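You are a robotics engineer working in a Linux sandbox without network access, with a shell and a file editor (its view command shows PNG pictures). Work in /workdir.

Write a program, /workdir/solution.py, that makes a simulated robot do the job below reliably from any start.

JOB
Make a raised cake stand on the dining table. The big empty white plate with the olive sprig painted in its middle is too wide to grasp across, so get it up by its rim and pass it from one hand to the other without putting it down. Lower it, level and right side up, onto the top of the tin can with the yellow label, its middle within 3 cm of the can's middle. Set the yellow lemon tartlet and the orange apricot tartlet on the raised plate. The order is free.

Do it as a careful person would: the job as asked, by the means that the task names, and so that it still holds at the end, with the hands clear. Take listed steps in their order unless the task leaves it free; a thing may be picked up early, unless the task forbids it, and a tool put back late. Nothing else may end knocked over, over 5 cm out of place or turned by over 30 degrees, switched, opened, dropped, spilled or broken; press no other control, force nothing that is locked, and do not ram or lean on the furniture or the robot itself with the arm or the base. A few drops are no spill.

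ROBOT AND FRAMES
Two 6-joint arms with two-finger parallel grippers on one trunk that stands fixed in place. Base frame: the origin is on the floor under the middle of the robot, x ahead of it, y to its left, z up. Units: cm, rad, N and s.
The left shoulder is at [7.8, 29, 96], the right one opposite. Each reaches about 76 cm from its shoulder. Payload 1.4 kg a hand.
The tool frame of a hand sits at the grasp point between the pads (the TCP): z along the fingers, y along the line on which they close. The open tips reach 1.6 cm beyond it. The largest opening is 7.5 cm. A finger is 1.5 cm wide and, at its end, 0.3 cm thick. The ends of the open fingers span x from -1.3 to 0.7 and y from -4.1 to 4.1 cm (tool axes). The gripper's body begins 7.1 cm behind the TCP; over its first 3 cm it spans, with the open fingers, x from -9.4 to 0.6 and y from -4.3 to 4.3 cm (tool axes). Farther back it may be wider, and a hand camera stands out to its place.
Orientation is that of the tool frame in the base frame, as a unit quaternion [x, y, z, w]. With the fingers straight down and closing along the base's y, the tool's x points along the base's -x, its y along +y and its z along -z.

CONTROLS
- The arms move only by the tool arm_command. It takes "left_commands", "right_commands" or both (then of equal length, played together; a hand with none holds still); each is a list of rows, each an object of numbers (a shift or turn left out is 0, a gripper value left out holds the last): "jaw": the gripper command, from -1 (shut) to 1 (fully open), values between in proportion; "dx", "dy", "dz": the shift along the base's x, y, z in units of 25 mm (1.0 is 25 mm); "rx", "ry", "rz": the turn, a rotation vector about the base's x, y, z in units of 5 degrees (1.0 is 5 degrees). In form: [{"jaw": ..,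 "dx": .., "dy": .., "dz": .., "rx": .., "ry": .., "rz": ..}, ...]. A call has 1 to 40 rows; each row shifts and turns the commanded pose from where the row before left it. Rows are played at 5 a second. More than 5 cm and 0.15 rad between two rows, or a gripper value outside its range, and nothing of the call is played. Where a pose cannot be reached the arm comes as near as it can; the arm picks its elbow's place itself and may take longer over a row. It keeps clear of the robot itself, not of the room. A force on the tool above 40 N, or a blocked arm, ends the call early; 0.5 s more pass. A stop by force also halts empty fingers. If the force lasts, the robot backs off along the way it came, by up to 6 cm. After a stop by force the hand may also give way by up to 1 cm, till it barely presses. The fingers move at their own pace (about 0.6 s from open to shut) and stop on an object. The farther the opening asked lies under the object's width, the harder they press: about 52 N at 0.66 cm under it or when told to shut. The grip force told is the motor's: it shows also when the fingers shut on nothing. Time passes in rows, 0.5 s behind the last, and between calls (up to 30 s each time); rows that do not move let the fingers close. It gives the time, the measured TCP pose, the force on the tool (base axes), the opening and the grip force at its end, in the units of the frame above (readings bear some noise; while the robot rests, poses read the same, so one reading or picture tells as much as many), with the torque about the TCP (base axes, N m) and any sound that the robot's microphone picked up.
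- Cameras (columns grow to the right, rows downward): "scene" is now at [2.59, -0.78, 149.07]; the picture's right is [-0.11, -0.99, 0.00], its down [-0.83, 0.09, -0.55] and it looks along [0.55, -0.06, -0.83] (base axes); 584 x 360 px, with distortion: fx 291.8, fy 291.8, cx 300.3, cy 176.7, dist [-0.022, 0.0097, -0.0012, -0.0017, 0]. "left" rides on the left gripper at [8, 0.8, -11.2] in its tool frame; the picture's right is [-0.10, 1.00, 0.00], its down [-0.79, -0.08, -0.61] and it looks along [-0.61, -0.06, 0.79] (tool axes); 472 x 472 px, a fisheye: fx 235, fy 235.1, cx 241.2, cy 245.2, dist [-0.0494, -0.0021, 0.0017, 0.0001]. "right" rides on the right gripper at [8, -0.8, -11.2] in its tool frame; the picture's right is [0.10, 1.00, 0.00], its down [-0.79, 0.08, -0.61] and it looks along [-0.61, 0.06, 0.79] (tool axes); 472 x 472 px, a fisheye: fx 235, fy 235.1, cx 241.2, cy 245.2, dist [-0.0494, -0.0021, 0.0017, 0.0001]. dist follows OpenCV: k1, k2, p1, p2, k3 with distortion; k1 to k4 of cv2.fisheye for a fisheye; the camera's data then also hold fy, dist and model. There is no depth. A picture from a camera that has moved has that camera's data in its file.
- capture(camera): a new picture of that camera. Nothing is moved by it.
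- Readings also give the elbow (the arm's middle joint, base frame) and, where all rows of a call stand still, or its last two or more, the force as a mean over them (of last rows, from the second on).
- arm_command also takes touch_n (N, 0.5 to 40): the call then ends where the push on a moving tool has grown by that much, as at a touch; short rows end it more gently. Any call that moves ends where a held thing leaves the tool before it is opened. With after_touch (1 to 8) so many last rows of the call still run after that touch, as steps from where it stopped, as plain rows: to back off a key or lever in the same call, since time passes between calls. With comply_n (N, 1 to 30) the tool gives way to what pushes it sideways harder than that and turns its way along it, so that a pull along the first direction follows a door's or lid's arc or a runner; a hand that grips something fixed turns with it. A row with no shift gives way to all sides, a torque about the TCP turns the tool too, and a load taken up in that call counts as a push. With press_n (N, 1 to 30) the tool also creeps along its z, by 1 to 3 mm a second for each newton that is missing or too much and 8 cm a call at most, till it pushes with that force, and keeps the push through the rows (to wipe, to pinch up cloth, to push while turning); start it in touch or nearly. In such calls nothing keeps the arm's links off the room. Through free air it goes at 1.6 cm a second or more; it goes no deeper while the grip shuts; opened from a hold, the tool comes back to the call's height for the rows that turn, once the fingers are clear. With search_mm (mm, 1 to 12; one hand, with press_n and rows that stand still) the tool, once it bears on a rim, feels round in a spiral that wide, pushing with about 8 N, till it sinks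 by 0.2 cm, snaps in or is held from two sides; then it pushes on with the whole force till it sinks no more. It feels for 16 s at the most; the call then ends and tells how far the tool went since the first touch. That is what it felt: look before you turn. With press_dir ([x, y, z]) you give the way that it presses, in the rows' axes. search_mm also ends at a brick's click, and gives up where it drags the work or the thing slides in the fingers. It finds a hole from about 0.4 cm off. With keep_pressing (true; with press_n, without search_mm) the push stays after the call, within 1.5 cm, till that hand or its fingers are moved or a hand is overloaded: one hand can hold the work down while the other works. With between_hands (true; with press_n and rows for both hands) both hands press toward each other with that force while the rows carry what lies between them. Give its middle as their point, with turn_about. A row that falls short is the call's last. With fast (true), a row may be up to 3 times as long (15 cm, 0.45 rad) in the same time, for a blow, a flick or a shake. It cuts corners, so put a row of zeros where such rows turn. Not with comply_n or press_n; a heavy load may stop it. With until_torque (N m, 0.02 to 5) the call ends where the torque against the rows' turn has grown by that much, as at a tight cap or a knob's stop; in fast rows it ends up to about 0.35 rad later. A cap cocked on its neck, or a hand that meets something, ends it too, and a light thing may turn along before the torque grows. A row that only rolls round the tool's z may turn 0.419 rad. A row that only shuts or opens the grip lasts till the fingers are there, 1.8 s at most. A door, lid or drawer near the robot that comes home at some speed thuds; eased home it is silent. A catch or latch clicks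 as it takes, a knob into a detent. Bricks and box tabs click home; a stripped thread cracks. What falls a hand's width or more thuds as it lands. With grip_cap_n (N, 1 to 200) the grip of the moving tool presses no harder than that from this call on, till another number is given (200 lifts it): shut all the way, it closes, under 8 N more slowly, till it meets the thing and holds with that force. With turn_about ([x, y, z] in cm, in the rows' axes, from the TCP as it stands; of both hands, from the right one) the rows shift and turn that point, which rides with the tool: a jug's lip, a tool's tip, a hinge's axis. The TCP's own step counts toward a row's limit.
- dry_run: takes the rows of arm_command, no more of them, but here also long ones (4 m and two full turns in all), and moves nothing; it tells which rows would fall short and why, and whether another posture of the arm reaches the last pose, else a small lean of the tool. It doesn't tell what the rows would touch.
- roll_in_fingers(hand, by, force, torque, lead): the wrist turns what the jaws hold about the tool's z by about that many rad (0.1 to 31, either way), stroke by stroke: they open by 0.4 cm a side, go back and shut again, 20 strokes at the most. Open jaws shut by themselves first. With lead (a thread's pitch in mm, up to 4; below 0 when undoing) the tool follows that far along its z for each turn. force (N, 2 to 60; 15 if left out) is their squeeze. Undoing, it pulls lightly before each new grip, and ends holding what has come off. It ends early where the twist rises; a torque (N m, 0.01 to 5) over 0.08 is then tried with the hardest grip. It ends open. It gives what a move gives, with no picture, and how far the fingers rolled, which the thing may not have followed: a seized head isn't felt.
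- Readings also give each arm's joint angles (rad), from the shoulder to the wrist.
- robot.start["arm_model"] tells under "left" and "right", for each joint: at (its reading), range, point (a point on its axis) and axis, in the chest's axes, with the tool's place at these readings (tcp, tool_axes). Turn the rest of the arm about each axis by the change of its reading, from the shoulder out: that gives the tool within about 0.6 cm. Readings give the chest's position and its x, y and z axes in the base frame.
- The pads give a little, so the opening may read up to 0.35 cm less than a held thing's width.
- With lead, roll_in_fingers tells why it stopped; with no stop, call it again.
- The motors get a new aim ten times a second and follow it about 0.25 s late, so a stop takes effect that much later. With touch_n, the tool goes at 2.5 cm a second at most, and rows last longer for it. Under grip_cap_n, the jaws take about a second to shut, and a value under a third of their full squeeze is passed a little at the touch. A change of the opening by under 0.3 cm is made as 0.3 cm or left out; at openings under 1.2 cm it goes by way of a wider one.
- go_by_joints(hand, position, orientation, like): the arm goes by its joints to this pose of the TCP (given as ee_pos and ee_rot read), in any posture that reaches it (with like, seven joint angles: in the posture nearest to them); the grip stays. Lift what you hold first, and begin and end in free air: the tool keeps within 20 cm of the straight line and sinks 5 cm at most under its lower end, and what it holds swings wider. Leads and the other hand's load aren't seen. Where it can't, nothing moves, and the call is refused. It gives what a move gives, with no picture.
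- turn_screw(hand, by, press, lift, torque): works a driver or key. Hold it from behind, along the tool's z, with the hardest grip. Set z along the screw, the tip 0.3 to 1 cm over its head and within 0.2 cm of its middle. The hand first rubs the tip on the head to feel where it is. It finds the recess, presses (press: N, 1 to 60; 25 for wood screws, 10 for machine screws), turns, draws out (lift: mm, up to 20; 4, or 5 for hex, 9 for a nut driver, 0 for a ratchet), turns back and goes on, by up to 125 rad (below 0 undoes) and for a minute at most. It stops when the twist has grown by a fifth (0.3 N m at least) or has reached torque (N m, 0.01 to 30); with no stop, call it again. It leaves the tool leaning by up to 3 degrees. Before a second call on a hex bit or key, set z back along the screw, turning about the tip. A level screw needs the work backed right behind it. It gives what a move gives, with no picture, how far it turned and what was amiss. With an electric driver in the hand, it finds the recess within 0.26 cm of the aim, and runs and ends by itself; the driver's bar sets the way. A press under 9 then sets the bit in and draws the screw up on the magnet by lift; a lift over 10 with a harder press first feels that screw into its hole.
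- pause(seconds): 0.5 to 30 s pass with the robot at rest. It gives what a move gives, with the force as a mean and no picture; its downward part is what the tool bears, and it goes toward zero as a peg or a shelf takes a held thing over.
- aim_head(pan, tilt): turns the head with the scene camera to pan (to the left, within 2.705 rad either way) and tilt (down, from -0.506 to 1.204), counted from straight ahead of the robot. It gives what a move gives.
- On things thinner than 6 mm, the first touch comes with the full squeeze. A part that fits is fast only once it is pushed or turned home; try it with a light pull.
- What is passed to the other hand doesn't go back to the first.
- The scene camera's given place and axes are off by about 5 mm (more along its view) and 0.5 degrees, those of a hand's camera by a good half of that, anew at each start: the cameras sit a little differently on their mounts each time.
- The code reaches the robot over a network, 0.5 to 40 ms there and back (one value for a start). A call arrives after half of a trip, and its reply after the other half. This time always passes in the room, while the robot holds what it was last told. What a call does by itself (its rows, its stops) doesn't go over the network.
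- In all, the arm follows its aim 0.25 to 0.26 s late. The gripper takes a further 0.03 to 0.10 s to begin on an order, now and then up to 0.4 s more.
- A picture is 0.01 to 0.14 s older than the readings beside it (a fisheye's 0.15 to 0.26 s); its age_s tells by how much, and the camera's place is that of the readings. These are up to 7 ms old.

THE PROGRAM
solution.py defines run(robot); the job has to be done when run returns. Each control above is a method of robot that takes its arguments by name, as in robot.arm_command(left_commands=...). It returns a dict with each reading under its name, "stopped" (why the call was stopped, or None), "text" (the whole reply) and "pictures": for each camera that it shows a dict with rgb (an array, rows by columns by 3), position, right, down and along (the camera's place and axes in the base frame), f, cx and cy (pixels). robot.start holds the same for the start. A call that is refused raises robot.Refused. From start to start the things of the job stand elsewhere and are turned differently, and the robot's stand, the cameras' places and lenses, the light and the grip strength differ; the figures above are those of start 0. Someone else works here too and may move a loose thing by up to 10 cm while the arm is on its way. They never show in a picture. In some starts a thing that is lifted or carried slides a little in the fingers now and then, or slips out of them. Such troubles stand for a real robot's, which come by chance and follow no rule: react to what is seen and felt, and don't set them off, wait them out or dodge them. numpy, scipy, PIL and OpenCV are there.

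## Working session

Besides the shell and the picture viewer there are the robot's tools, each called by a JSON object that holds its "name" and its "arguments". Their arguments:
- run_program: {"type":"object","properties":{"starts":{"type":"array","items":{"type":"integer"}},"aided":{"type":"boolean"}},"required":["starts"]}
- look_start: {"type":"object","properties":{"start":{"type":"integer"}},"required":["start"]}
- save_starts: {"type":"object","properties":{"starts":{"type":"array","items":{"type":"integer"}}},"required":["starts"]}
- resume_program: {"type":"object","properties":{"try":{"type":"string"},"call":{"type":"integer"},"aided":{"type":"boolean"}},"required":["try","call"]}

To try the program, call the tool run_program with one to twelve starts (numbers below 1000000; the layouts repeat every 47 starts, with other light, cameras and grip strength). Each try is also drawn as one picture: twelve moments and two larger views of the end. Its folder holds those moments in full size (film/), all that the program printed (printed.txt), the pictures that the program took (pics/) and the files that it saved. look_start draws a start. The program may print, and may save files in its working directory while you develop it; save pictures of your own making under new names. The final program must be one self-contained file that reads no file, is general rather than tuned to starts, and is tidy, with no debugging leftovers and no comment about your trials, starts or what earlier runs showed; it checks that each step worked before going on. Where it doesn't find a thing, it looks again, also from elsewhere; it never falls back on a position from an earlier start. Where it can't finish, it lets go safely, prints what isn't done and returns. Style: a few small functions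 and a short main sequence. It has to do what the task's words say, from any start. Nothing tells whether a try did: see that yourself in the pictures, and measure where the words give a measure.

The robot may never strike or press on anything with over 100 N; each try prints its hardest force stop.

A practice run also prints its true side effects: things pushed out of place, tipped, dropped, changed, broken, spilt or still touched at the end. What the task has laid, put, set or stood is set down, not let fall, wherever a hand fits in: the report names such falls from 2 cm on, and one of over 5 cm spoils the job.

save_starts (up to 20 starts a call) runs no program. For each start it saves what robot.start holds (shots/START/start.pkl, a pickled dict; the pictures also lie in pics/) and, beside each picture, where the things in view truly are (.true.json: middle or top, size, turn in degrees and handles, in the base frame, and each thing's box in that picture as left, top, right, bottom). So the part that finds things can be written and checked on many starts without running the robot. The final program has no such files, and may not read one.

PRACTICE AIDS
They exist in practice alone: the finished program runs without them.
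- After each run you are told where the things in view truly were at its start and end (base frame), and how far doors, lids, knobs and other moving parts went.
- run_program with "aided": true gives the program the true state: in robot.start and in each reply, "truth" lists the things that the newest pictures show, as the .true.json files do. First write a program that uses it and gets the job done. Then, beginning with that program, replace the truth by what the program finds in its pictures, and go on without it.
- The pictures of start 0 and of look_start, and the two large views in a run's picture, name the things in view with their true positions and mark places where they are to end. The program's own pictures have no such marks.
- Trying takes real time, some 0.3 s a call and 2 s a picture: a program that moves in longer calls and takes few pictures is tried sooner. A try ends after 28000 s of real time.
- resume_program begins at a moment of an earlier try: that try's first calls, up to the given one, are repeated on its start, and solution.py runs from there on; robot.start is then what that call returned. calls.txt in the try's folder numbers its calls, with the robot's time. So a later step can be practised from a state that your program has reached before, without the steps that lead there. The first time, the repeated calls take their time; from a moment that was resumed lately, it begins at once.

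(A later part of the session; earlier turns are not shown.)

```bash
cd /workdir; cat > dev/summ.py <<'E'
import json, pickle, numpy as np, glob, cv2
for i in range(30,47):
    s=pickle.load(open(f'shots/{i}/start.pkl','rb'))
    th={}
    for c in ['scene','left','right']:
        for t in json.load(open(f'shots/{i}/pics/000_{c}.true.json'))['things']:
            th.setdefault(t['name'],t)
    print(i, 'L',s['left_ee_pos'],'R',s['right_ee_pos'], '|', *[(n[:5],t['centre'][:2]) for n,t in th.items()], s['pictures']['scene']['f'])
ims=[cv2.resize(pickle.load(open(f'shots/{i}/start.pkl','rb'))['pictures']['scene']['rgb'],None,fx=.6,fy=.6,interpolation=cv2.INTER_AREA) for i in range(27,47)]
m=np.vstack([np.hstack(ims[4*j:4*j+4]) for j in range(5)])
cv2.imwrite(f'dev/m5.png',m[...,::-1])
print([pickle.load(open(f'shots/{i}/start.pkl','rb'))['pictures']['scene']['rgb'].shape for i in range(0,47,5)])
print([pickle.load(open(f'shots/{i}/start.pkl','rb'))['pictures']['scene']['position'] for i in range(0,47,5)])
print([pickle.load(open(f'shots/{i}/start.pkl','rb'))['pictures']['left']['f'] for i in range(0,47,5)])
E
python3 dev/summ.py
```

```text
30 L [25.87, 8.44, 100.07] R [23.11, -49.5, 99.95] | ('dinne', [59.2, -38.0]) ('can o', [72.5, -15.5]) ('lemon', [49.4, 8.1]) ('apric', [62.2, 1.7]) 254.0
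31 L [30.31, 14.1, 100.06] R [30.38, -13.58, 100.02] | ('dinne', [33.9, 0.8]) ('can o', [55.9, -15.4]) ('lemon', [60.0, 25.8]) ('apric', [58.8, 4.3]) 285.2
32 L [28.03, 18.16, 99.99] R [27.33, -44.56, 99.8] | ('dinne', [49.2, -30.6]) ('can o', [71.5, 6.3]) ('lemon', [60.0, 13.1]) ('apric', [54.8, 29.7]) 228.4
33 L [30.96, 11.97, 100.1] R [25.26, -47.47, 99.96] | ('dinne', [56.1, -37.6]) ('can o', [72.6, 0.9]) ('lemon', [53.1, 10.0]) ('apric', [75.4, 11.8]) 246.0
34 L [29.13, 16.12, 100.09] R [26.99, -45.4, 99.75] | ('dinne', [53.8, -29.2]) ('can o', [72.0, 2.5]) ('lemon', [47.9, 19.3]) ('apric', [55.9, 18.0]) 230.8
35 L [24.37, 12.0, 103.27] R [26.12, -46.24, 102.33] | ('dinne', [49.0, -33.8]) ('can o', [50.6, -2.2]) ('lemon', [58.9, 12.1]) ('apric', [69.8, 23.2]) 240.7
36 L [25.74, 9.15, 100.22] R [24.39, -47.56, 103.36] | ('dinne', [52.4, -37.3]) ('can o', [72.3, -9.1]) ('lemon', [47.4, -0.1]) ('apric', [62.9, 26.5]) 264.0
37 L [30.21, 14.18, 100.1] R [26.48, -45.7, 99.86] | ('dinne', [53.7, -31.2]) ('can o', [60.6, 0.0]) ('lemon', [51.4, 17.1]) ('apric', [73.4, 19.1]) 250.8
38 L [25.71, 9.36, 99.96] R [30.74, -12.74, 100.07] | ('dinne', [49.5, -38.0]) ('can o', [66.9, -7.5]) ('lemon', [48.8, 22.1]) ('apric', [67.4, 18.8]) 279.6
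39 L [29.84, 15.1, 100.05] R [27.38, -44.62, 99.81] | ('dinne', [62.3, -25.6]) ('can o', [58.5, 5.9]) ('lemon', [51.4, 19.7]) ('apric', [64.4, 18.5]) 232.6
40 L [30.24, 13.43, 100.09] R [25.14, -47.57, 99.93] | ('dinne', [55.6, -32.2]) ('can o', [77.6, -9.2]) ('lemon', [51.0, 5.1]) ('apric', [75.3, 19.0]) 242.8
41 L [26.38, 7.32, 100.02] R [25.13, -47.31, 99.88] | ('dinne', [49.3, -39.5]) ('can o', [66.6, -12.7]) ('lemon', [49.6, 16.2]) ('apric', [68.1, 22.8]) 314.8
42 L [30.97, 12.66, 100.16] R [25.86, -46.78, 99.86] | ('dinne', [54.1, -41.0]) ('can o', [68.5, 0.4]) ('lemon', [52.3, 11.0]) ('apric', [58.2, 24.0]) 314.7
43 L [30.61, 13.43, 100.04] R [25.5, -47.44, 99.8] | ('dinne', [52.1, -28.5]) ('can o', [65.8, -4.2]) ('lemon', [53.4, -0.5]) ('apric', [60.2, 21.2]) 310.2
44 L [28.66, 17.24, 100.04] R [27.34, -44.71, 100.0] | ('dinne', [53.1, -32.4]) ('can o', [67.2, 7.3]) ('lemon', [49.4, 17.8]) ('apric', [65.5, 24.5]) 273.5
45 L [25.56, 9.3, 99.96] R [24.71, -47.98, 99.93] | ('dinne', [47.5, -46.6]) ('can o', [71.6, -2.8]) ('lemon', [49.3, 6.3]) ('apric', [67.0, 22.3]) 231.5
46 L [25.44, 9.46, 100.08] R [25.6, -46.76, 102.76] | ('dinne', [55.1, -26.8]) ('can o', [75.0, -9.8]) ('lemon', [50.4, 17.2]) ('apric', [64.6, 12.1]) 300.8
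[(360, 584, 3), (360, 584, 3), (360, 584, 3), (360, 584, 3), (360, 584, 3), (360, 584, 3), (360, 584, 3), (360, 584, 3), (360, 584, 3), (360, 584, 3)]
[array([  2.59,  -0.78, 149.07]), array([ 2.8000e+00, -5.0000e-02,  1.4925e+02]), array([  1.74,  -2.09, 148.48]), array([  1.47,  -2.33, 148.32]), array([  2.6 ,  -2.06, 149.36]), array([  1.56,  -2.87, 148.6 ]), array([  3.19,  -2.48, 150.32]), array([  3.09,  -1.17, 149.74]), array([3.4500e+00, 9.0000e-02, 1.5012e+02]), array([  2.85,  -0.21, 149.32])]
[235.0, 235.0, 235.0, 235.0, 235.0, 235.0, 235.0, 235.0, 235.0, 235.0]
```

View /workdir/dev/m5.png

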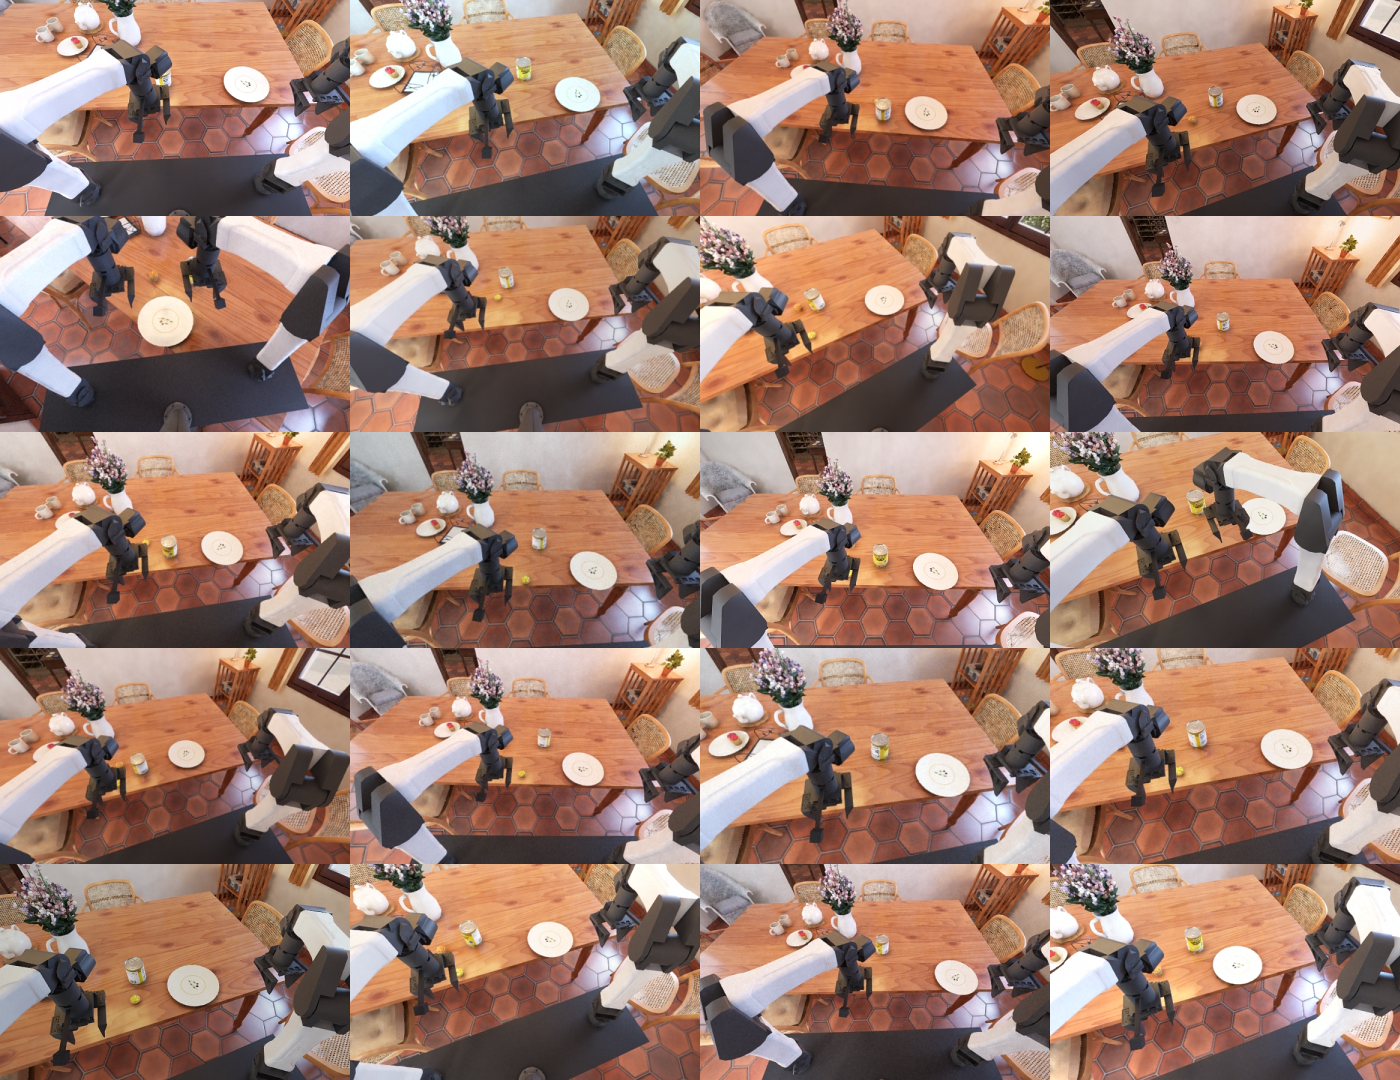

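```bash
cd /workdir; cat > dev/kin.py <<'E'
import numpy as np, pickle
from scipy.spatial.transform import Rotation as Rot
def fk_model(m,q):
    R=np.eye(3); t=np.zeros(3); pts=[]
    for a,p,at,qq in zip(m['axis'],m['point'],m['at'],q):
        a=np.array(a,float);p=np.array(p,float)
        pts.append((R@p+t,R@a))
        if np.linalg.norm(a)<.5: continue
        r=Rot.from_rotvec(a/np.linalg.norm(a)*(qq-at)).as_matrix()
        t=R@(p-r@p)+t; R=R@r
    return R@np.array(m['tcp'])+t, R@np.array(m['tool_axes']).T, pts
if __name__=='__main__':
    np.set_printoptions(precision=3,suppress=True)
    for i in [0,19]:
      s=pickle.load(open(f'/workdir/shots/{i}/start.pkl','rb'))
      for h in ['left','right']:
        p,R,pts=fk_model(s['arm_model'][h],[0,0,0,0,0,np.pi/2,0])
        print(h,p,R.T)
        for x in pts: print('   ',*x)
E
python3 dev/kin.py
python3 - <<'E'
import pickle,cv2,numpy as np
s=pickle.load(open('/workdir/shots/23/start.pkl','rb'))
a=s['pictures']['scene']['rgb']
s2=pickle.load(open('/workdir/shots/0/start.pkl','rb'))
b=s2['pictures']['scene']['rgb']
m=np.hstack([cv2.resize(a[60:260,100:300],None,fx=3,fy=3,interpolation=cv2.INTER_CUBIC),cv2.resize(b[60:260,384:584],None,fx=3,fy=3,interpolation=cv2.INTER_CUBIC)])
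cv2.imwrite('/workdir/dev/v.png',m[...,::-1])
E
```

```text
left [ 6.403 29.998 74.923] [[ 1. -0. -0.]
 [ 0.  1. -0.]
 [ 0.  0.  1.]]
    [ 6.   30.   -4.09] [ 0.  0. -1.]
    [ 7.996 29.998  0.   ] [0. 1. 0.]
    [ 7.996 29.998  0.   ] [0. 0. 0.]
    [ 8.005 29.994 26.397] [0. 1. 0.]
    [ 2.    30.002 50.893] [ 0.  1. -0.]
    [-1.951 29.998 58.296] [-1.  0.  0.]
    [ 2.002 29.996 61.824] [-0. -0. -1.]
right [  6.397 -30.006  74.918] [[ 1.  0. -0.]
 [-0.  1.  0.]
 [ 0. -0.  1.]]
    [  6.   -30.    -4.09] [0. 0. 1.]
    [  8.002 -30.001   0.   ] [-0.  1.  0.]
    [  8.002 -30.001   0.   ] [0. 0. 0.]
    [  8.003 -30.     26.395] [-0.  1. -0.]
    [  2.    -29.996  50.887] [-0.  1.  0.]
    [ -1.954 -30.005  58.29 ] [1. 0. 0.]
    [  1.994 -30.003  61.818] [ 0. -0.  1.]
left [ 6.393 29.997 74.938] [[ 1. -0. -0.]
 [ 0.  1.  0.]
 [ 0. -0.  1.]]
    [ 6.   30.   -4.09] [ 0.  0. -1.]
    [ 8.004 29.996  0.   ] [0. 1. 0.]
    [ 8.004 29.996  0.   ] [0. 0. 0.]
    [ 7.997 30.    26.399] [0. 1. 0.]
    [ 1.994 29.995 50.905] [ 0.  1. -0.]
    [-1.95  30.001 58.304] [-1.  0.  0.]
    [ 1.998 29.996 61.836] [-0.  0. -1.]
right [  6.405 -29.993  74.92 ] [[ 1. -0. -0.]
 [ 0.  1. -0.]
 [ 0. -0.  1.]]
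    [  6.   -30.    -4.09] [0. 0. 1.]
    [  7.999 -29.993   0.   ] [-0.  1.  0.]
    [  7.999 -29.993   0.   ] [0. 0. 0.]
    [  8.001 -30.003  26.399] [-0.  1. -0.]
    [  2.004 -29.991  50.896] [-0.  1. -0.]
    [ -1.943 -29.999  58.293] [ 1. -0. -0.]
    [  2.006 -30.     61.826] [ 0. -0.  1.]
```

View /workdir/dev/v.png

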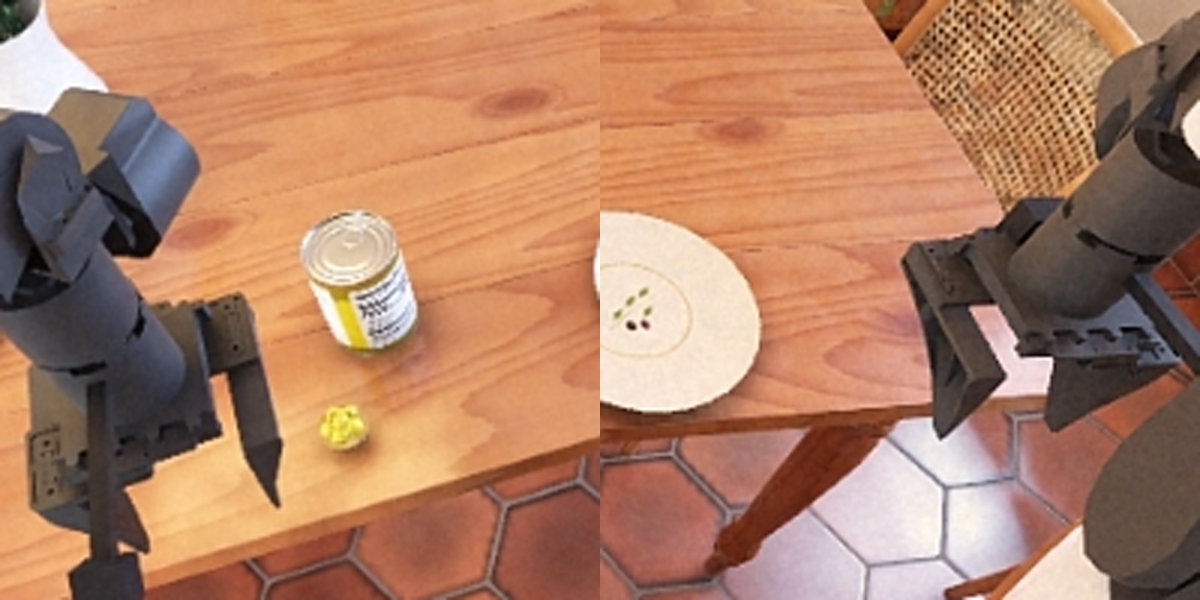

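```bash
cd /workdir; cat > dev/ik.py <<'E'
import numpy as np
from scipy.spatial.transform import Rotation as Rot
SIDE={'left':1,'right':-1}
UP=np.array([0,0,1.])
def ik(hand,p,R):
    """returns dict of joint angles (yaw, q1, q3, q4, b, roll) and margin"""
    B=np.array([6,30*SIDE[hand],96.])
    x,z=R[:,0],R[:,2]
    W=p-16.62*z-4.4*x-B
    psi=np.arctan2(W[1],W[0]); r=np.array([np.cos(psi),np.sin(psi),0]); n=np.cross(UP,r)
    a=np.arctan2(z@r,z[2])%(2*np.pi); b=np.arcsin(z@n)
    rho=W@r-7.4*np.sin(a)-2; h=W[2]-7.4*np.cos(a)
    L1,L2=26.4,25.22
    D=np.hypot(rho,h)
    e=np.arccos(np.clip((D*D-L1*L1-L2*L2)/(2*L1*L2),-1,1))
    q3=e+np.arctan2(6,24.5); q1=np.arctan2(rho,h)-np.arctan2(L2*np.sin(e),L1+L2*np.cos(e)); q4=a-q1-q3
    x0=np.cos(a)*r-np.sin(a)*UP
    roll=np.arctan2(np.cross(x0,x)@z,x0@x)
    return dict(psi=psi,q1=q1,q3=q3,q4=q4,b=b,roll=roll,slack=L1+L2-D,rho=rho,h=h)
def frame(heading,pitch,roll=0):
    """fingers point along heading, pitch below the horizontal; roll 0: camera underneath; +90: camera on the left"""
    z=np.array([np.cos(pitch)*np.cos(heading),np.cos(pitch)*np.sin(heading),-np.sin(pitch)])
    y=np.array([-np.sin(heading),np.cos(heading),0]); x=np.cross(y,z)
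    return np.column_stack([x,y,z])@Rot.from_rotvec([0,0,roll]).as_matrix()
if __name__=='__main__':
    d=np.radians
    print(ik('left',np.array([30.16,14.29,100.07]),frame(0,d(90))))
    print(ik('right',np.array([25.8,-46.54,99.8]),frame(0,d(90))))
    for c in [(52.2,-34.7),(45.5,-30.9),(62.3,-15.7),(32.1,-1.4),(47.5,-46.6),(62.7,-37.8)]:
        print(c)
        for h in range(-20,140,15):
            R=frame(d(h),d(22),d(90)); p=np.array([c[0]-10*np.cos(d(h)),c[1]-10*np.sin(d(h)),78])
            k=ik('right',p,R); print('  ',h,{a:int(np.degrees(b)) if a not in('slack','rho','h') else round(float(b),1) for a,b in k.items()})
E
python3 dev/ik.py
cat > solution.py <<'E'
import numpy as np, time
def run(robot):
    def show(t,r):
        print(t, r['clock'], r.get('left_ee_pos'), r.get('left_ee_rot'), r.get('left_wrist_force'), r['stopped'], list(r.get('pictures',{})))
    print(robot.start.get('truth'))
    r=robot.arm_command(left_commands=[{'dy':1.6}]*6); print(r['text']); print(r.keys()); show('a',r)
    for i in range(3):
        r=robot.arm_command(left_commands=[{}]); show('still',r)
    r=robot.pause(seconds=1); show('pause',r)
    for i in range(4):
        r=robot.arm_command(left_commands=[{'dx':1}]*2); show('dx5',r)
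    for i in range(6):
        r=robot.arm_command(left_commands=[{'dz':0.08}]); show('dz.2',r)
    for i in range(6):
        r=robot.arm_command(left_commands=[{'dz':-0.08}]); show('dz-.2',r)
    r=robot.capture(camera='scene'); print(r['text']); print(r.keys())
    r=robot.aim_head(pan=0,tilt=0.85); print(r['text']); print(r.keys(), list(r['pictures']))
    r=robot.dry_run(left_commands=[{'dx':20}]); print(r['text']); print(r)
E
```

```text
{'psi': np.float64(-0.502896973646052), 'q1': np.float64(0.20900083175711692), 'q3': np.float64(1.5120556434095742), 'q4': np.float64(1.4205361784231019), 'b': np.float64(2.9511897192929725e-17), 'roll': np.float64(-0.502896973646052), 'slack': np.float64(10.085157756786089), 'rho': np.float64(30.59566995783336), 'h': np.float64(28.089999999999996)}
{'psi': np.float64(-0.5995463753838672), 'q1': np.float64(0.08104916999794032), 'q3': np.float64(1.6701417741983153), 'q4': np.float64(1.3904017093935375), 'b': np.float64(3.455145139681286e-17), 'roll': np.float64(-0.5995463753838672), 'slack': np.float64(12.633915888186088), 'rho': np.float64(27.312311406642777), 'h': np.float64(27.82)}
(52.2, -34.7)
   -20 {'psi': 0, 'q1': 57, 'q3': 160, 'q4': -104, 'b': -18, 'roll': 97, 'slack': 36.7, 'rho': 12.0, 'h': -8.9}
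   -5 {'psi': -18, 'q1': 56, 'q3': 158, 'q4': -102, 'b': 12, 'roll': 84, 'slack': 36.0, 'rho': 12.8, 'h': -8.9}
   10 {'psi': -31, 'q1': 50, 'q3': 150, 'q4': -82, 'b': 37, 'roll': 71, 'slack': 32.5, 'rho': 17.2, 'h': -8.3}
   25 {'psi': -37, 'q1': 47, 'q3': 135, 'q4': -51, 'b': 55, 'roll': 53, 'slack': 26.5, 'rho': 24.1, 'h': -6.9}
   40 {'psi': -39, 'q1': 50, 'q3': 112, 'q4': -7, 'b': 65, 'roll': 26, 'slack': 17.9, 'rho': 33.3, 'h': -5.0}
   55 {'psi': -38, 'q1': 65, 'q3': 75, 'q4': 47, 'b': 67, 'roll': -9, 'slack': 7.3, 'rho': 44.1, 'h': -4.5}
   70 {'psi': -35, 'q1': 96, 'q3': 13, 'q4': 104, 'b': 63, 'roll': -37, 'slack': -2.2, 'rho': 53.5, 'h': -5.6}
   85 {'psi': -32, 'q1': 96, 'q3': 13, 'q4': 118, 'b': 55, 'roll': -53, 'slack': -9.4, 'rho': 60.7, 'h': -6.9}
   100 {'psi': -27, 'q1': 96, 'q3': 13, 'q4': 126, 'b': 47, 'roll': -64, 'slack': -15.1, 'rho': 66.3, 'h': -7.7}
   115 {'psi': -23, 'q1': 96, 'q3': 13, 'q4': 131, 'b': 38, 'roll': -71, 'slack': -19.6, 'rho': 70.7, 'h': -8.2}
   130 {'psi': -17, 'q1': 96, 'q3': 13, 'q4': 134, 'b': 29, 'roll': -76, 'slack': -22.8, 'rho': 74.0, 'h': -8.6}
(45.5, -30.9)
   -20 {'psi': 14, 'q1': 73, 'q3': 170, 'q4': -127, 'b': -31, 'roll': 104, 'slack': 41.2, 'rho': 5.9, 'h': -8.5}
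   -5 {'psi': -12, 'q1': 77, 'q3': 170, 'q4': -135, 'b': 6, 'roll': 87, 'slack': 41.2, 'rho': 5.3, 'h': -9.0}
   10 {'psi': -32, 'q1': 60, 'q3': 165, 'q4': -107, 'b': 38, 'roll': 71, 'slack': 39.0, 'rho': 9.5, 'h': -8.2}
   25 {'psi': -40, 'q1': 45, 'q3': 152, 'q4': -64, 'b': 57, 'roll': 50, 'slack': 33.6, 'rho': 16.8, 'h': -6.6}
   40 {'psi': -42, 'q1': 43, 'q3': 131, 'q4': -13, 'b': 66, 'roll': 20, 'slack': 24.8, 'rho': 26.4, 'h': -4.8}
   55 {'psi': -40, 'q1': 54, 'q3': 100, 'q4': 37, 'b': 67, 'roll': -14, 'slack': 14.2, 'rho': 37.1, 'h': -4.6}
   70 {'psi': -36, 'q1': 71, 'q3': 65, 'q4': 78, 'b': 62, 'roll': -39, 'slack': 5.2, 'rho': 46.1, 'h': -5.8}
   85 {'psi': -32, 'q1': 97, 'q3': 13, 'q4': 117, 'b': 55, 'roll': -54, 'slack': -1.8, 'rho': 53.0, 'h': -6.9}
   100 {'psi': -27, 'q1': 97, 'q3': 13, 'q4': 125, 'b': 47, 'roll': -64, 'slack': -7.5, 'rho': 58.6, 'h': -7.7}
   115 {'psi': -22, 'q1': 97, 'q3': 13, 'q4': 129, 'b': 39, 'roll': -70, 'slack': -11.9, 'rho': 63.0, 'h': -8.2}
   130 {'psi': -16, 'q1': 97, 'q3': 13, 'q4': 133, 'b': 30, 'roll': -76, 'slack': -15.3, 'rho': 66.4, 'h': -8.5}
(62.3, -15.7)
   -20 {'psi': 31, 'q1': 51, 'q3': 125, 'q4': -54, 'b': -46, 'roll': 115, 'slack': 22.6, 'rho': 28.0, 'h': -7.8}
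   -5 {'psi': 21, 'q1': 51, 'q3': 134, 'q4': -71, 'b': -24, 'roll': 100, 'slack': 25.9, 'rho': 24.2, 'h': -8.7}
   10 {'psi': 9, 'q1': 52, 'q3': 135, 'q4': -75, 'b': 0, 'roll': 89, 'slack': 26.3, 'rho': 23.7, 'h': -9.0}
   25 {'psi': 0, 'q1': 52, 'q3': 128, 'q4': -67, 'b': 23, 'roll': 79, 'slack': 23.8, 'rho': 26.4, 'h': -8.7}
   40 {'psi': -7, 'q1': 54, 'q3': 115, 'q4': -49, 'b': 43, 'roll': 67, 'slack': 18.9, 'rho': 31.7, 'h': -8.0}
   55 {'psi': -11, 'q1': 60, 'q3': 93, 'q4': -19, 'b': 58, 'roll': 49, 'slack': 12.1, 'rho': 39.0, 'h': -6.5}
   70 {'psi': -12, 'q1': 76, 'q3': 52, 'q4': 32, 'b': 66, 'roll': 20, 'slack': 2.9, 'rho': 48.5, 'h': -4.8}
   85 {'psi': -11, 'q1': 94, 'q3': 13, 'q4': 86, 'b': 67, 'roll': -15, 'slack': -8.0, 'rho': 59.4, 'h': -4.6}
   100 {'psi': -8, 'q1': 94, 'q3': 13, 'q4': 109, 'b': 61, 'roll': -42, 'slack': -17.0, 'rho': 68.4, 'h': -6.0}
   115 {'psi': -5, 'q1': 95, 'q3': 13, 'q4': 122, 'b': 53, 'roll': -57, 'slack': -23.9, 'rho': 75.1, 'h': -7.2}
   130 {'psi': -1, 'q1': 95, 'q3': 13, 'q4': 129, 'b': 43, 'roll': -67, 'slack': -29.1, 'rho': 80.4, 'h': -7.9}
(32.1, -1.4)
   -20 {'psi': 88, 'q1': 55, 'q3': 104, 'q4': 58, 'b': -61, 'roll': -137, 'slack': 15.4, 'rho': 35.8, 'h': -6.0}
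   -5 {'psi': 89, 'q1': 42, 'q3': 133, 'q4': 14, 'b': -67, 'roll': -169, 'slack': 25.5, 'rho': 25.7, 'h': -4.5}
   10 {'psi': 84, 'q1': 43, 'q3': 160, 'q4': -56, 'b': -63, 'roll': 143, 'slack': 36.6, 'rho': 13.9, 'h': -5.6}
   25 {'psi': 70, 'q1': 69, 'q3': 170, 'q4': -120, 'b': -41, 'roll': 110, 'slack': 41.4, 'rho': 6.3, 'h': -8.1}
   40 {'psi': 43, 'q1': 83, 'q3': 171, 'q4': -142, 'b': -2, 'roll': 91, 'slack': 41.7, 'rho': 4.1, 'h': -9.0}
   55 {'psi': 19, 'q1': 67, 'q3': 168, 'q4': -119, 'b': 32, 'roll': 74, 'slack': 40.4, 'rho': 7.4, 'h': -8.5}
   70 {'psi': 8, 'q1': 48, 'q3': 158, 'q4': -76, 'b': 54, 'roll': 55, 'slack': 35.8, 'rho': 14.1, 'h': -7.0}
   85 {'psi': 5, 'q1': 42, 'q3': 138, 'q4': -26, 'b': 65, 'roll': 27, 'slack': 27.8, 'rho': 23.3, 'h': -5.1}
   100 {'psi': 7, 'q1': 50, 'q3': 110, 'q4': 26, 'b': 67, 'roll': -7, 'slack': 17.3, 'rho': 34.0, 'h': -4.4}
   115 {'psi': 10, 'q1': 66, 'q3': 77, 'q4': 68, 'b': 63, 'roll': -34, 'slack': 7.8, 'rho': 43.4, 'h': -5.5}
   130 {'psi': 14, 'q1': 90, 'q3': 29, 'q4': 107, 'b': 56, 'roll': -51, 'slack': 0.5, 'rho': 50.7, 'h': -6.7}
(47.5, -46.6)
   -20 {'psi': -36, 'q1': 58, 'q3': 161, 'q4': -107, 'b': 15, 'roll': 83, 'slack': 37.2, 'rho': 11.3, 'h': -8.9}
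   -5 {'psi': -49, 'q1': 50, 'q3': 152, 'q4': -83, 'b': 40, 'roll': 69, 'slack': 33.6, 'rho': 16.1, 'h': -8.1}
   10 {'psi': -55, 'q1': 46, 'q3': 137, 'q4': -49, 'b': 57, 'roll': 50, 'slack': 27.3, 'rho': 23.4, 'h': -6.6}
   25 {'psi': -57, 'q1': 49, 'q3': 113, 'q4': -2, 'b': 66, 'roll': 20, 'slack': 18.3, 'rho': 32.9, 'h': -4.8}
   40 {'psi': -55, 'q1': 65, 'q3': 76, 'q4': 51, 'b': 67, 'roll': -14, 'slack': 7.6, 'rho': 43.7, 'h': -4.6}
   55 {'psi': -52, 'q1': 96, 'q3': 13, 'q4': 106, 'b': 62, 'roll': -40, 'slack': -1.4, 'rho': 52.7, 'h': -5.9}
   70 {'psi': -48, 'q1': 96, 'q3': 13, 'q4': 119, 'b': 54, 'roll': -55, 'slack': -8.4, 'rho': 59.6, 'h': -7.0}
   85 {'psi': -44, 'q1': 96, 'q3': 13, 'q4': 126, 'b': 46, 'roll': -65, 'slack': -13.9, 'rho': 65.0, 'h': -7.8}
   100 {'psi': -39, 'q1': 96, 'q3': 13, 'q4': 131, 'b': 37, 'roll': -72, 'slack': -18.2, 'rho': 69.3, 'h': -8.3}
   115 {'psi': -33, 'q1': 96, 'q3': 13, 'q4': 134, 'b': 28, 'roll': -77, 'slack': -21.3, 'rho': 72.4, 'h': -8.6}
   130 {'psi': -28, 'q1': 96, 'q3': 13, 'q4': 136, 'b': 19, 'roll': -81, 'slack': -23.3, 'rho': 74.4, 'h': -8.8}
(62.7, -37.8)
   -20 {'psi': -5, 'q1': 52, 'q3': 137, 'q4': -76, 'b': -13, 'roll': 95, 'slack': 27.3, 'rho': 22.7, 'h': -8.9}
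   -5 {'psi': -17, 'q1': 52, 'q3': 134, 'q4': -74, 'b': 11, 'roll': 85, 'slack': 26.3, 'rho': 23.7, 'h': -8.9}
   10 {'psi': -27, 'q1': 53, 'q3': 125, 'q4': -61, 'b': 33, 'roll': 74, 'slack': 22.6, 'rho': 27.8, 'h': -8.4}
   25 {'psi': -32, 'q1': 56, 'q3': 108, 'q4': -37, 'b': 51, 'roll': 59, 'slack': 16.7, 'rho': 34.1, 'h': -7.3}
   40 {'psi': -34, 'q1': 64, 'q3': 81, 'q4': 0, 'b': 63, 'roll': 36, 'slack': 8.7, 'rho': 42.5, 'h': -5.6}
   55 {'psi': -34, 'q1': 94, 'q3': 13, 'q4': 69, 'b': 67, 'roll': 1, 'slack': -1.6, 'rho': 53.1, 'h': -4.4}
   70 {'psi': -32, 'q1': 94, 'q3': 13, 'q4': 99, 'b': 64, 'roll': -30, 'slack': -11.9, 'rho': 63.3, 'h': -5.2}
   85 {'psi': -29, 'q1': 95, 'q3': 13, 'q4': 116, 'b': 57, 'roll': -50, 'slack': -19.7, 'rho': 71.0, 'h': -6.6}
   100 {'psi': -26, 'q1': 95, 'q3': 13, 'q4': 126, 'b': 48, 'roll': -62, 'slack': -25.7, 'rho': 77.0, 'h': -7.6}
   115 {'psi': -22, 'q1': 95, 'q3': 13, 'q4': 131, 'b': 39, 'roll': -70, 'slack': -30.3, 'rho': 81.6, 'h': -8.2}
   130 {'psi': -17, 'q1': 95, 'q3': 13, 'q4': 134, 'b': 29, 'roll': -76, 'slack': -33.7, 'rho': 84.9, 'h': -8.6}
```

{"name": "run_program", "arguments": {"starts": [0], "aided": true}}

```text
start 0: the program ran to its end; ended at 19 s after 24 calls; force stops 0; side effects: none; picture: runs/004_start0/film.png
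truly, at the start (base frame, cm): dinner plate middle [52.2, -34.7, 77.4], turned -82.0 degrees; can of fruit middle [62.4, -13.1, 82.2], turned 16.0 degrees; lemon tartlet middle [47.2, 20.0, 78.1], turned -136.0 degrees; apricot tartlet middle [70.9, 23.1, 78.8], turned -56.0 degrees
truly, at the end (base frame, cm): dinner plate middle [52.2, -34.7, 77.4], turned -82.0 degrees; can of fruit middle [62.4, -13.1, 82.2], turned 16.0 degrees; lemon tartlet middle [47.2, 20.0, 78.1], turned -136.0 degrees; apricot tartlet middle [70.9, 23.1, 78.8], turned -56.0 degrees; wire napkin holder middle [78.0, 39.5, 81.1], turned 166.0 degrees; white napkin middle [78.0, 39.5, 77.8], its own corners [[87.3, 45.0, 77.7], [86.7, 45.2, 77.8], [86.7, 44.7, 77.9], [86.8, 44.5, 78.0]], 27% lying open
t_finger_gap: 7.49
left_grip_force: 0.0
left_joint angles: [-0.209, 0.534, 0.0, 1.117, 1.478, 1.566, -0.213]
left_elbow: [21.1, 33.2, 118.68]
right_ee_pos: [25.81, -46.54, 99.8]
right_ee_rot: [0.001, 1.0, -0.007, -0.001]
right_wrist_force: [-0.5, 0.4, -0.6]
right_ft_torque: [-0.02, -0.01, 0.05]
right_finger_gap: 7.49
right_grip_force: 0.1
right_joint angles: [-0.593, 0.075, 0.0, 1.676, 1.384, 1.583, -0.592]
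right_elbow: [9.31, -32.2, 122.31]
chest position: [0.0, 0.01, 96.0]
chest axes: [[1.0, 0.0, 0.0], [0.0, 1.0, 0.0], [0.0, 0.0, 1.0]]
head pan, tilt: [0.0, 0.852]
dict_keys(['stopped', 'text', 'clock', 'left_ee_pos', 'left_ee_rot', 'left_wrist_force', 'left_ft_torque', 'left_finger_gap', 'left_grip_force', 'left_joint angles', 'left_elbow', 'right_ee_pos', 'right_ee_rot', 'right_wrist_force', 'right_ft_torque', 'right_finger_gap', 'right_grip_force', 'right_joint angles', 'right_elbow', 'chest position', 'chest axes', 'head pan, tilt', 'truth', 'pictures']) []
left hand would fall short: row 1 (row 1: joint 4 at its end (1 is at the shoulder); short by 47.7 cm and 0.0 rad; no clear posture reaches the last pose from here)
{'stopped': None, 'text': 'left hand would fall short: row 1 (row 1: joint 4 at its end (1 is at the shoulder); short by 47.7 cm and 0.0 rad; no clear posture reaches the last pose from here)', 'left hand would fall short': 'row 1 (row 1: joint 4 at its end (1 is at the shoulder); short by 47.7 cm and 0.0 rad; no clear posture reaches the last pose from here)', 'truth': [{'name': 'dinner plate', 'centre': [52.2, -34.7, 77.4], 'size': [25.0, 23.8, 1.8], 'yaw': -82.0, 'tilt': 0, 'foot_top_z': [76.5, 78.3]}, {'name': 'can of fruit', 'centre': [62.4, -13.1, 82.2], 'size': [8.5, 8.5, 11.5], 'yaw': 16.0, 'tilt': 0, 'foot_top_z': [76.5, 88.0]}, {'name': 'lemon tartlet', 'centre': [47.2, 20.0, 78.1], 'size': [4.6, 4.6, 3.2], 'yaw': -136.0, 'tilt': 0, 'foot_top_z': [76.5, 79.7]}, {'name': 'apricot tartlet', 'centre': [70.9, 23.1, 78.8], 'size': [4.6, 4.6, 4.6], 'yaw': -56.0, 'tilt': 0, 'foot_top_z': [76.5, 81.1]}, {'name': 'wire napkin holder', 'centre': [78.0, 39.5, 81.1], 'size': [18.6, 18.6, 9.2], 'yaw': 166.0, 'tilt': 0, 'foot_top_z': [76.5, 85.7]}, {'name':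 'white napkin', 'centre': [78.0, 39.5, 77.8], 'corners': [[83.3, 30.5, 77.7], [87.3, 45.0, 77.7], [72.3, 48.4, 78.0], [68.8, 34.0, 77.7]], 'top_z': 78.5, 'own_corners': [[87.3, 45.0, 77.7], [86.7, 45.2, 77.8], [86.7, 44.7, 77.9], [86.8, 44.5, 78.0]], 'lies_open': 0.27}], 'pictures': {}}
```

```bash
cd /workdir; ls runs/004_start0 runs/004_start0/* | head -50; grep -E "^(a|still|pause|dx5|dz)" runs/004_start0/printed.txt; head -c 2500 runs/004_start0/printed.txt | tail -c 1900; cat runs/004_start0/calls.txt | head -30
```

```text
runs/004_start0/calls.txt
runs/004_start0/film.png
runs/004_start0/printed.txt
runs/004_start0/solution.py

runs/004_start0:
calls.txt
film
film.png
pics
printed.txt
solution.py

runs/004_start0/film:
00_0s.png
01_0s.png
02_6s.png
03_6s.png
04_11s.png
05_11s.png
06_17s.png
07_17s.png
08_18s.png
09_18s.png
10_19s.png
11_19s.png

runs/004_start0/pics:
000_left.json
000_left.png
000_right.json
000_right.png
000_scene.json
000_scene.png
025_scene.json
025_scene.png
a 1.8 [29.97, 38.28, 100.09] [-0.001, 1.0, 0.003, 0.002] [-4.3, -1.9, -2.7] None []
still 2.5 [29.99, 38.28, 100.09] [-0.001, 1.0, 0.003, 0.003] [-3.5, -1.3, -1.0] None []
still 3.2 [29.99, 38.28, 100.09] [-0.001, 1.0, 0.003, 0.003] [-2.4, 0.3, -1.7] None []
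still 4.0 [29.99, 38.28, 100.09] [-0.001, 1.0, 0.003, 0.003] [-4.3, -2.2, -0.8] None []
pause 5.5 [29.99, 38.28, 100.09] [-0.001, 1.0, 0.003, 0.003] [-2.9, -1.8, -2.3] None []
dx5 6.5 [35.01, 38.67, 99.95] [0.001, 1.0, 0.002, 0.004] [-7.4, -0.9, -3.7] None []
dx5 7.4 [40.29, 38.63, 100.2] [0.001, 1.0, 0.003, 0.008] [-8.4, -0.6, -4.0] None []
dx5 8.2 [41.29, 38.7, 99.89] [0.001, 1.0, 0.003, 0.012] [-6.0, 0.3, -2.9] None []
dx5 8.9 [42.04, 38.54, 99.76] [0.003, 1.0, 0.002, 0.018] [0.5, 1.8, 0.5] None []
dz.2 9.7 [42.07, 38.59, 99.85] [0.003, 1.0, 0.002, 0.02] [-4.4, -0.2, -2.0] None []
dz.2 10.4 [42.08, 38.61, 99.86] [0.003, 1.0, 0.002, 0.02] [5.4, 1.1, 2.6] None []
dz.2 11.2 [42.08, 38.59, 99.85] [0.003, 1.0, 0.002, 0.02] [2.9, -0.1, 1.8] None []
dz.2 11.9 [42.04, 38.57, 99.84] [0.003, 1.0, 0.002, 0.019] [3.4, 0.7, 1.9] None []
dz.2 12.7 [41.99, 38.59, 99.84] [0.002, 1.0, 0.001, 0.018] [7.1, 1.5, 3.4] None []
dz.2 13.4 [41.98, 38.59, 99.83] [0.002, 1.0, 0.001, 0.018] [5.2, 2.0, 1.6] None []
dz-.2 14.3 [41.62, 38.47, 99.58] [0.002, 1.0, 0.001, 0.011] [-2.8, 0.4, -2.4] None []
dz-.2 15.0 [41.55, 38.41, 99.39] [0.002, 1.0, -0.001, 0.009] [5.4, 1.2, 2.3] None []
dz-.2 15.8 [41.46, 38.4, 99.23] [0.002, 1.0, -0.001, 0.007] [4.7, 2.2, 2.7] None []
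dz-.2 16.5 [41.44, 38.42, 99.05] [0.002, 1.0, -0.001, 0.006] [5.9, 1.4, 2.4] None []
dz-.2 17.3 [41.45, 38.43, 98.85] [0.002, 1.0, -0.001, 0.005] [6.6, 1.4, 1.8] None []
dz-.2 18.0 [41.35, 38.39, 98.64] [0.002, 1.0, -0.001, 0.006] [0.9, 1.4, -0.9] None []
_rot: [-0.001, 1.0, 0.003, 0.002]
left_wrist_force: [-4.3, -1.9, -2.7]
left_ft_torque: [0.07, -0.01, 0.05]
left_finger_gap: 7.49
left_grip_force: 0.0
left_joint angles: [-0.281, 0.087, 0.0, 1.651, 1.4, 1.574, -0.281]
left_elbow: [10.08, 31.19, 122.31]
right_ee_pos: [25.81, -46.54, 99.8]
right_ee_rot: [0.001, 1.0, -0.007, -0.001]
right_wrist_force: [0.1, 0.5, 0.7]
right_ft_torque: [-0.01, 0.02, -0.03]
right_finger_gap: 7.49
right_grip_force: 0.0
right_joint angles: [-0.592, 0.075, 0.0, 1.676, 1.384, 1.583, -0.592]
right_elbow: [9.31, -32.2, 122.31]
left joints allow a turn about the tool's z of: [1.745, -2.443]
chest position: [0.0, 0.01, 96.0]
chest axes: [[1.0, 0.0, 0.0], [0.0, 1.0, 0.0], [0.0, 0.0, 1.0]]
head pan, tilt: [-0.106, 0.988]
dict_keys(['stopped', 'text', 'clock', 'left_ee_pos', 'left_ee_rot', 'left_wrist_force', 'left_ft_torque', 'left_finger_gap', 'left_grip_force', 'left_joint angles', 'left_elbow', 'right_ee_pos', 'right_ee_rot', 'right_wrist_force', 'right_ft_torque', 'right_finger_gap', 'right_grip_force', 'right_joint angles', 'right_elbow', "left joints allow a turn about the tool's z of", 'chest position', 'chest axes', 'head pan, tilt', 'truth', 'pictures'])
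a 1.8 [29.97, 38.28, 100.09] [-0.001, 1.0, 0.003, 0.002] [-4.3, -1.9, -2.7] None []
still 2.5 [29.99, 38.28, 100.09] [-0.001, 1.0, 0.003, 0.003] [-3.5, -1.3, -1.0] None []
still 3.2 [29.99, 38.28, 100.09] [-0.001, 1.0, 0.003, 0.003] [-2.4, 0.3, -1.7] None []
still 4.0 [29.99, 38.28, 100.09] [-0.001, 1.0, 0.003, 0.003] [-4.3, -2.2, -0.8] None []
pause 5.5 [29.99, 38.28, 100.09] [-0.001, 1.0, 0.003, 0.003] [-2.9, -1.8, -2.3] None []
dx5 6.5 [35.01, 38.67, 99.95] [0.001, 1.0, 0.002, 0.004] [-7.4, -0.9, -3.7] None []
dx5 7.4 [40.29, 38.63, 100.2] [0.001, 1.0, 0.003, 0.008] [-8.4, -0.6, -4.0] None []
dx5 8.2 [41.29, 38.7, 99.89] [0.001, 1.0, 0.003, 0.012] [-6.0, 0.3, -2.9] None []
dx5 8.9 [42.04, 1 1.8 s arm_command
2 2.5 s arm_command
3 3.2 s arm_command
4 4.0 s arm_command
5 5.5 s pause
6 6.5 s arm_command
7 7.4 s arm_command
8 8.2 s arm_command
9 8.9 s arm_command
10 9.7 s arm_command
11 10.4 s arm_command
12 11.2 s arm_command
13 11.9 s arm_command
14 12.7 s arm_command
15 13.4 s arm_command
16 14.3 s arm_command
17 15.0 s arm_command
18 15.8 s arm_command
19 16.5 s arm_command
20 17.3 s arm_command
21 18.0 s arm_command
22 18.0 s capture
23 19.2 s aim_head
24 19.2 s dry_run
```

View /workdir/runs/004_start0/film.png

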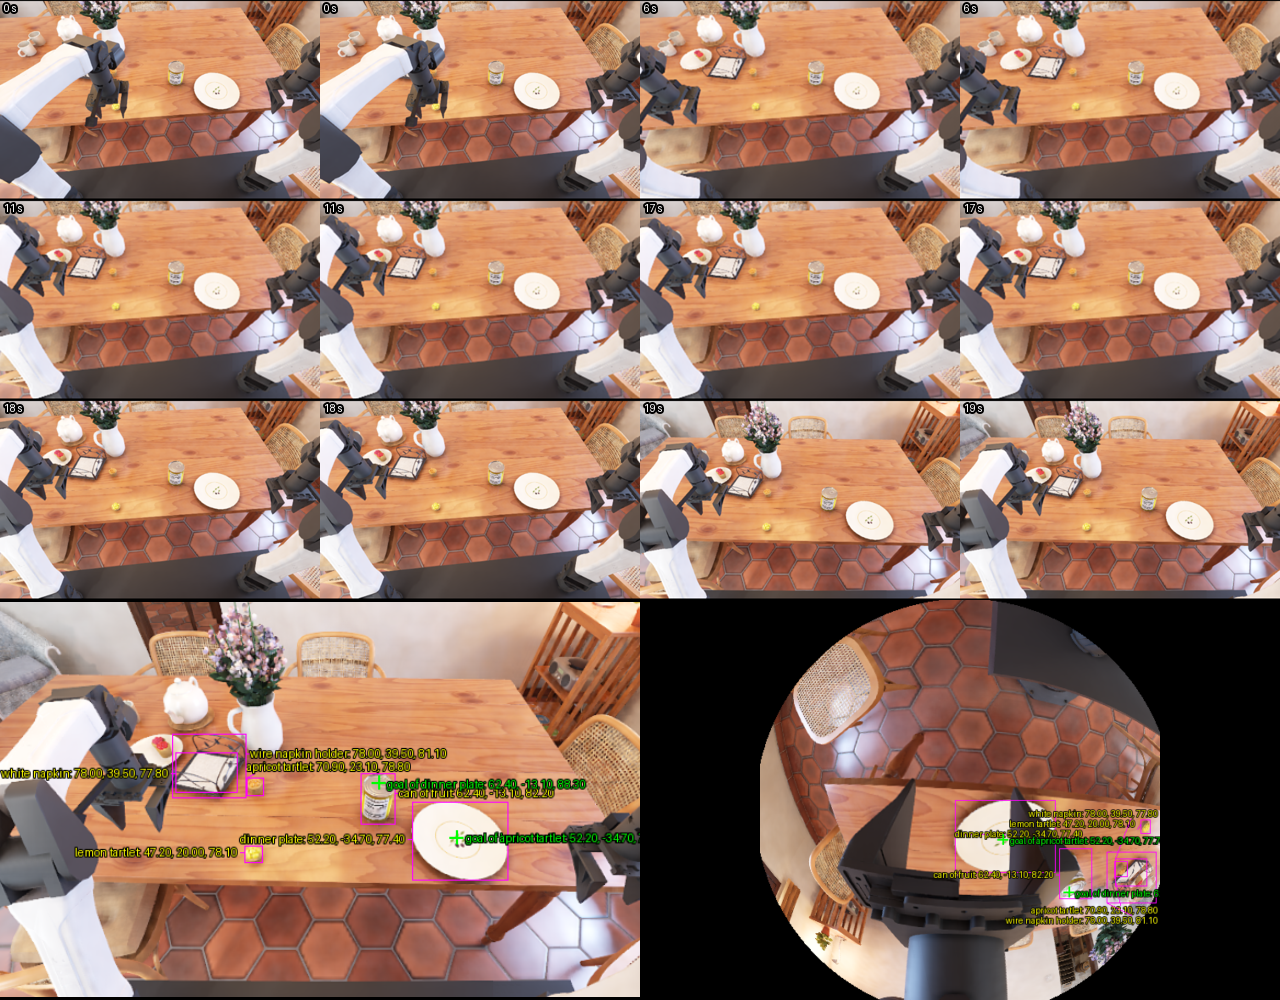

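```bash
cd /workdir; cat > dev/lib.py <<'E'
import numpy as np, cv2, pickle
from scipy.spatial.transform import Rotation as Rot
np.set_printoptions(precision=2, suppress=True, linewidth=200)
d=np.radians
UP=np.array([0,0,1.])
SIDE={'left':1,'right':-1}
def frame(heading,pitch,roll=0):
    z=np.array([np.cos(pitch)*np.cos(heading),np.cos(pitch)*np.sin(heading),-np.sin(pitch)])
    y=np.array([-np.sin(heading),np.cos(heading),0]); x=np.cross(y,z)
    return np.column_stack([x,y,z])@Rot.from_rotvec([0,0,roll]).as_matrix()
def hv(h): return np.array([np.cos(h),np.sin(h),0])
def hpr(R):
    z=R[:,2]; h=np.arctan2(z[1],z[0]); p=-np.arcsin(z[2]); F=frame(h,p)
    return np.degrees([h,p,np.arctan2(R[:,0]@F[:,1],R[:,0]@F[:,0])])
class Bot:
    def __init__(s,robot):
        s.r=robot; s.last=robot.start; s.shots=[]
    def call(s,name,**k):
        r=getattr(s.r,name)(**k)
        if 'left_ee_pos' in r: s.last=r
        return r
    def pose(s,h):
        return np.array(s.last[h+'_ee_pos']),Rot.from_quat(s.last[h+'_ee_rot']).as_matrix()
    def show(s,t,h):
        p,R=s.pose(h); l=s.last
        print(f"{t:10s} t={l['clock']:.1f} {h[0]} p={p} hpr={hpr(R)} F={l[h+'_wrist_force']} T={l[h+'_ft_torque']} gap={l[h+'_finger_gap']} grip={l[h+'_grip_force']} q={np.degrees(l[h+'_joint angles']).round()} {l['stopped'] or ''}")
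    def move(s,h,p=None,R=None,step=2.5,turn=.12,gap=None,hold=0,**k):
        p0,R0=s.pose(h)
        dp=np.zeros(3) if p is None else np.asarray(p)-p0
        dr=np.zeros(3) if R is None else Rot.from_matrix(R@R0.T).as_rotvec()
        n=int(max(1,np.ceil(np.linalg.norm(dp)/step),np.ceil(np.linalg.norm(dr)/turn)))
        row=dict(zip(['dx','dy','dz','rx','ry','rz'],map(float,np.r_[dp/2.5,dr/d(5)]/n)))
        if gap is not None: row['jaw']=gap/3.75-1
        rows=[row]*n+[{}]*hold
        for i in range(0,len(rows),40):
            r=s.call('arm_command',**{h+'_commands':rows[i:i+40]},**k)
            if r['stopped']: break
        return r
    def shift(s,h,v,**k): return s.move(h,s.pose(h)[0]+np.asarray(v),**k)
    def jaw(s,h,gap,n=3,**k): return s.call('arm_command',**{h+'_commands':[{'jaw':gap/3.75-1}]*n},**k)
    def snap(s,cam,tag=''):
        r=s.call('capture',camera=cam)
        s.shots.append(dict(tag=tag,cam=cam,pic=r['pictures'][cam],truth=r.get('truth'),state={k:v for k,v in s.last.items() if k not in('pictures','text','truth')}))
        pickle.dump(s.shots,open('shots.pkl','wb'))
        return r['pictures'][cam]
    def truth(s,name):
        for src in [s.last]+[dict(truth=x['truth']) for x in s.shots[::-1]]+[s.r.start]:
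            for t in src.get('truth') or []:
                if t['name'].startswith(name): return t
E
cat > dev/e2.py <<'E'
def run(robot):
    b=Bot(robot)
    c=np.array(b.truth('dinner')['centre']); c[2]=76.5
    b.move('left',[26,44,102],step=4); b.show('park','left')
    b.call('aim_head',pan=-0.3,tilt=0.95)
    H=d(35); R=frame(H,d(22),d(90)); u=hv(H)
    b.move('right',c-20*u+18*UP,R,gap=3.0); b.show('pre0','right'); b.snap('right','pre0')
    b.move('right',c-17*u+6*UP,R); b.move('right',c-17*u+6*UP,R); b.show('pre1','right'); b.snap('right','pre1'); b.snap('scene','pre1')
    b.move('right',c-15*u+4*UP,R); b.show('pre2','right')
    for i in range(14):
        b.shift('right',[0,0,-.3]); b.show('down','right')
    b.snap('right','down'); b.snap('scene','down')
E
cat dev/lib.py dev/e2.py > solution.py
cat > dev/mont.py <<'E'
import sys,pickle,cv2,numpy as np,glob
def load(run):
    f=glob.glob(f'/workdir/runs/{run}*/**/shots.pkl',recursive=True)
    return pickle.load(open(f[0],'rb'))
def mont(ims,cols,path='/workdir/dev/v.png'):
    H=max(i.shape[0] for i in ims); W=max(i.shape[1] for i in ims)
    rows=(len(ims)+cols-1)//cols
    m=np.zeros((rows*H,cols*W,3),np.uint8)
    for k,i in enumerate(ims): m[k//cols*H:k//cols*H+i.shape[0],k%cols*W:k%cols*W+i.shape[1]]=i
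    cv2.imwrite(path,m[...,::-1])
def label(im,t):
    im=np.ascontiguousarray(im.copy()); cv2.putText(im,t,(4,14),0,.5,(0,0,0),3); cv2.putText(im,t,(4,14),0,.5,(0,255,255),1); return im
if __name__=='__main__':
    S=load(sys.argv[1]); idx=[int(a) for a in sys.argv[2:]] or range(len(S))
    ims=[]
    for i in idx:
        s=S[i]; im=s['pic']['rgb']
        if s['cam']=='scene': im=im[:,56:528]
        ims.append(label(im,f"{i} {s['cam']} {s['tag']}"))
    mont(ims,3)
E
```

```text
(no output)
```

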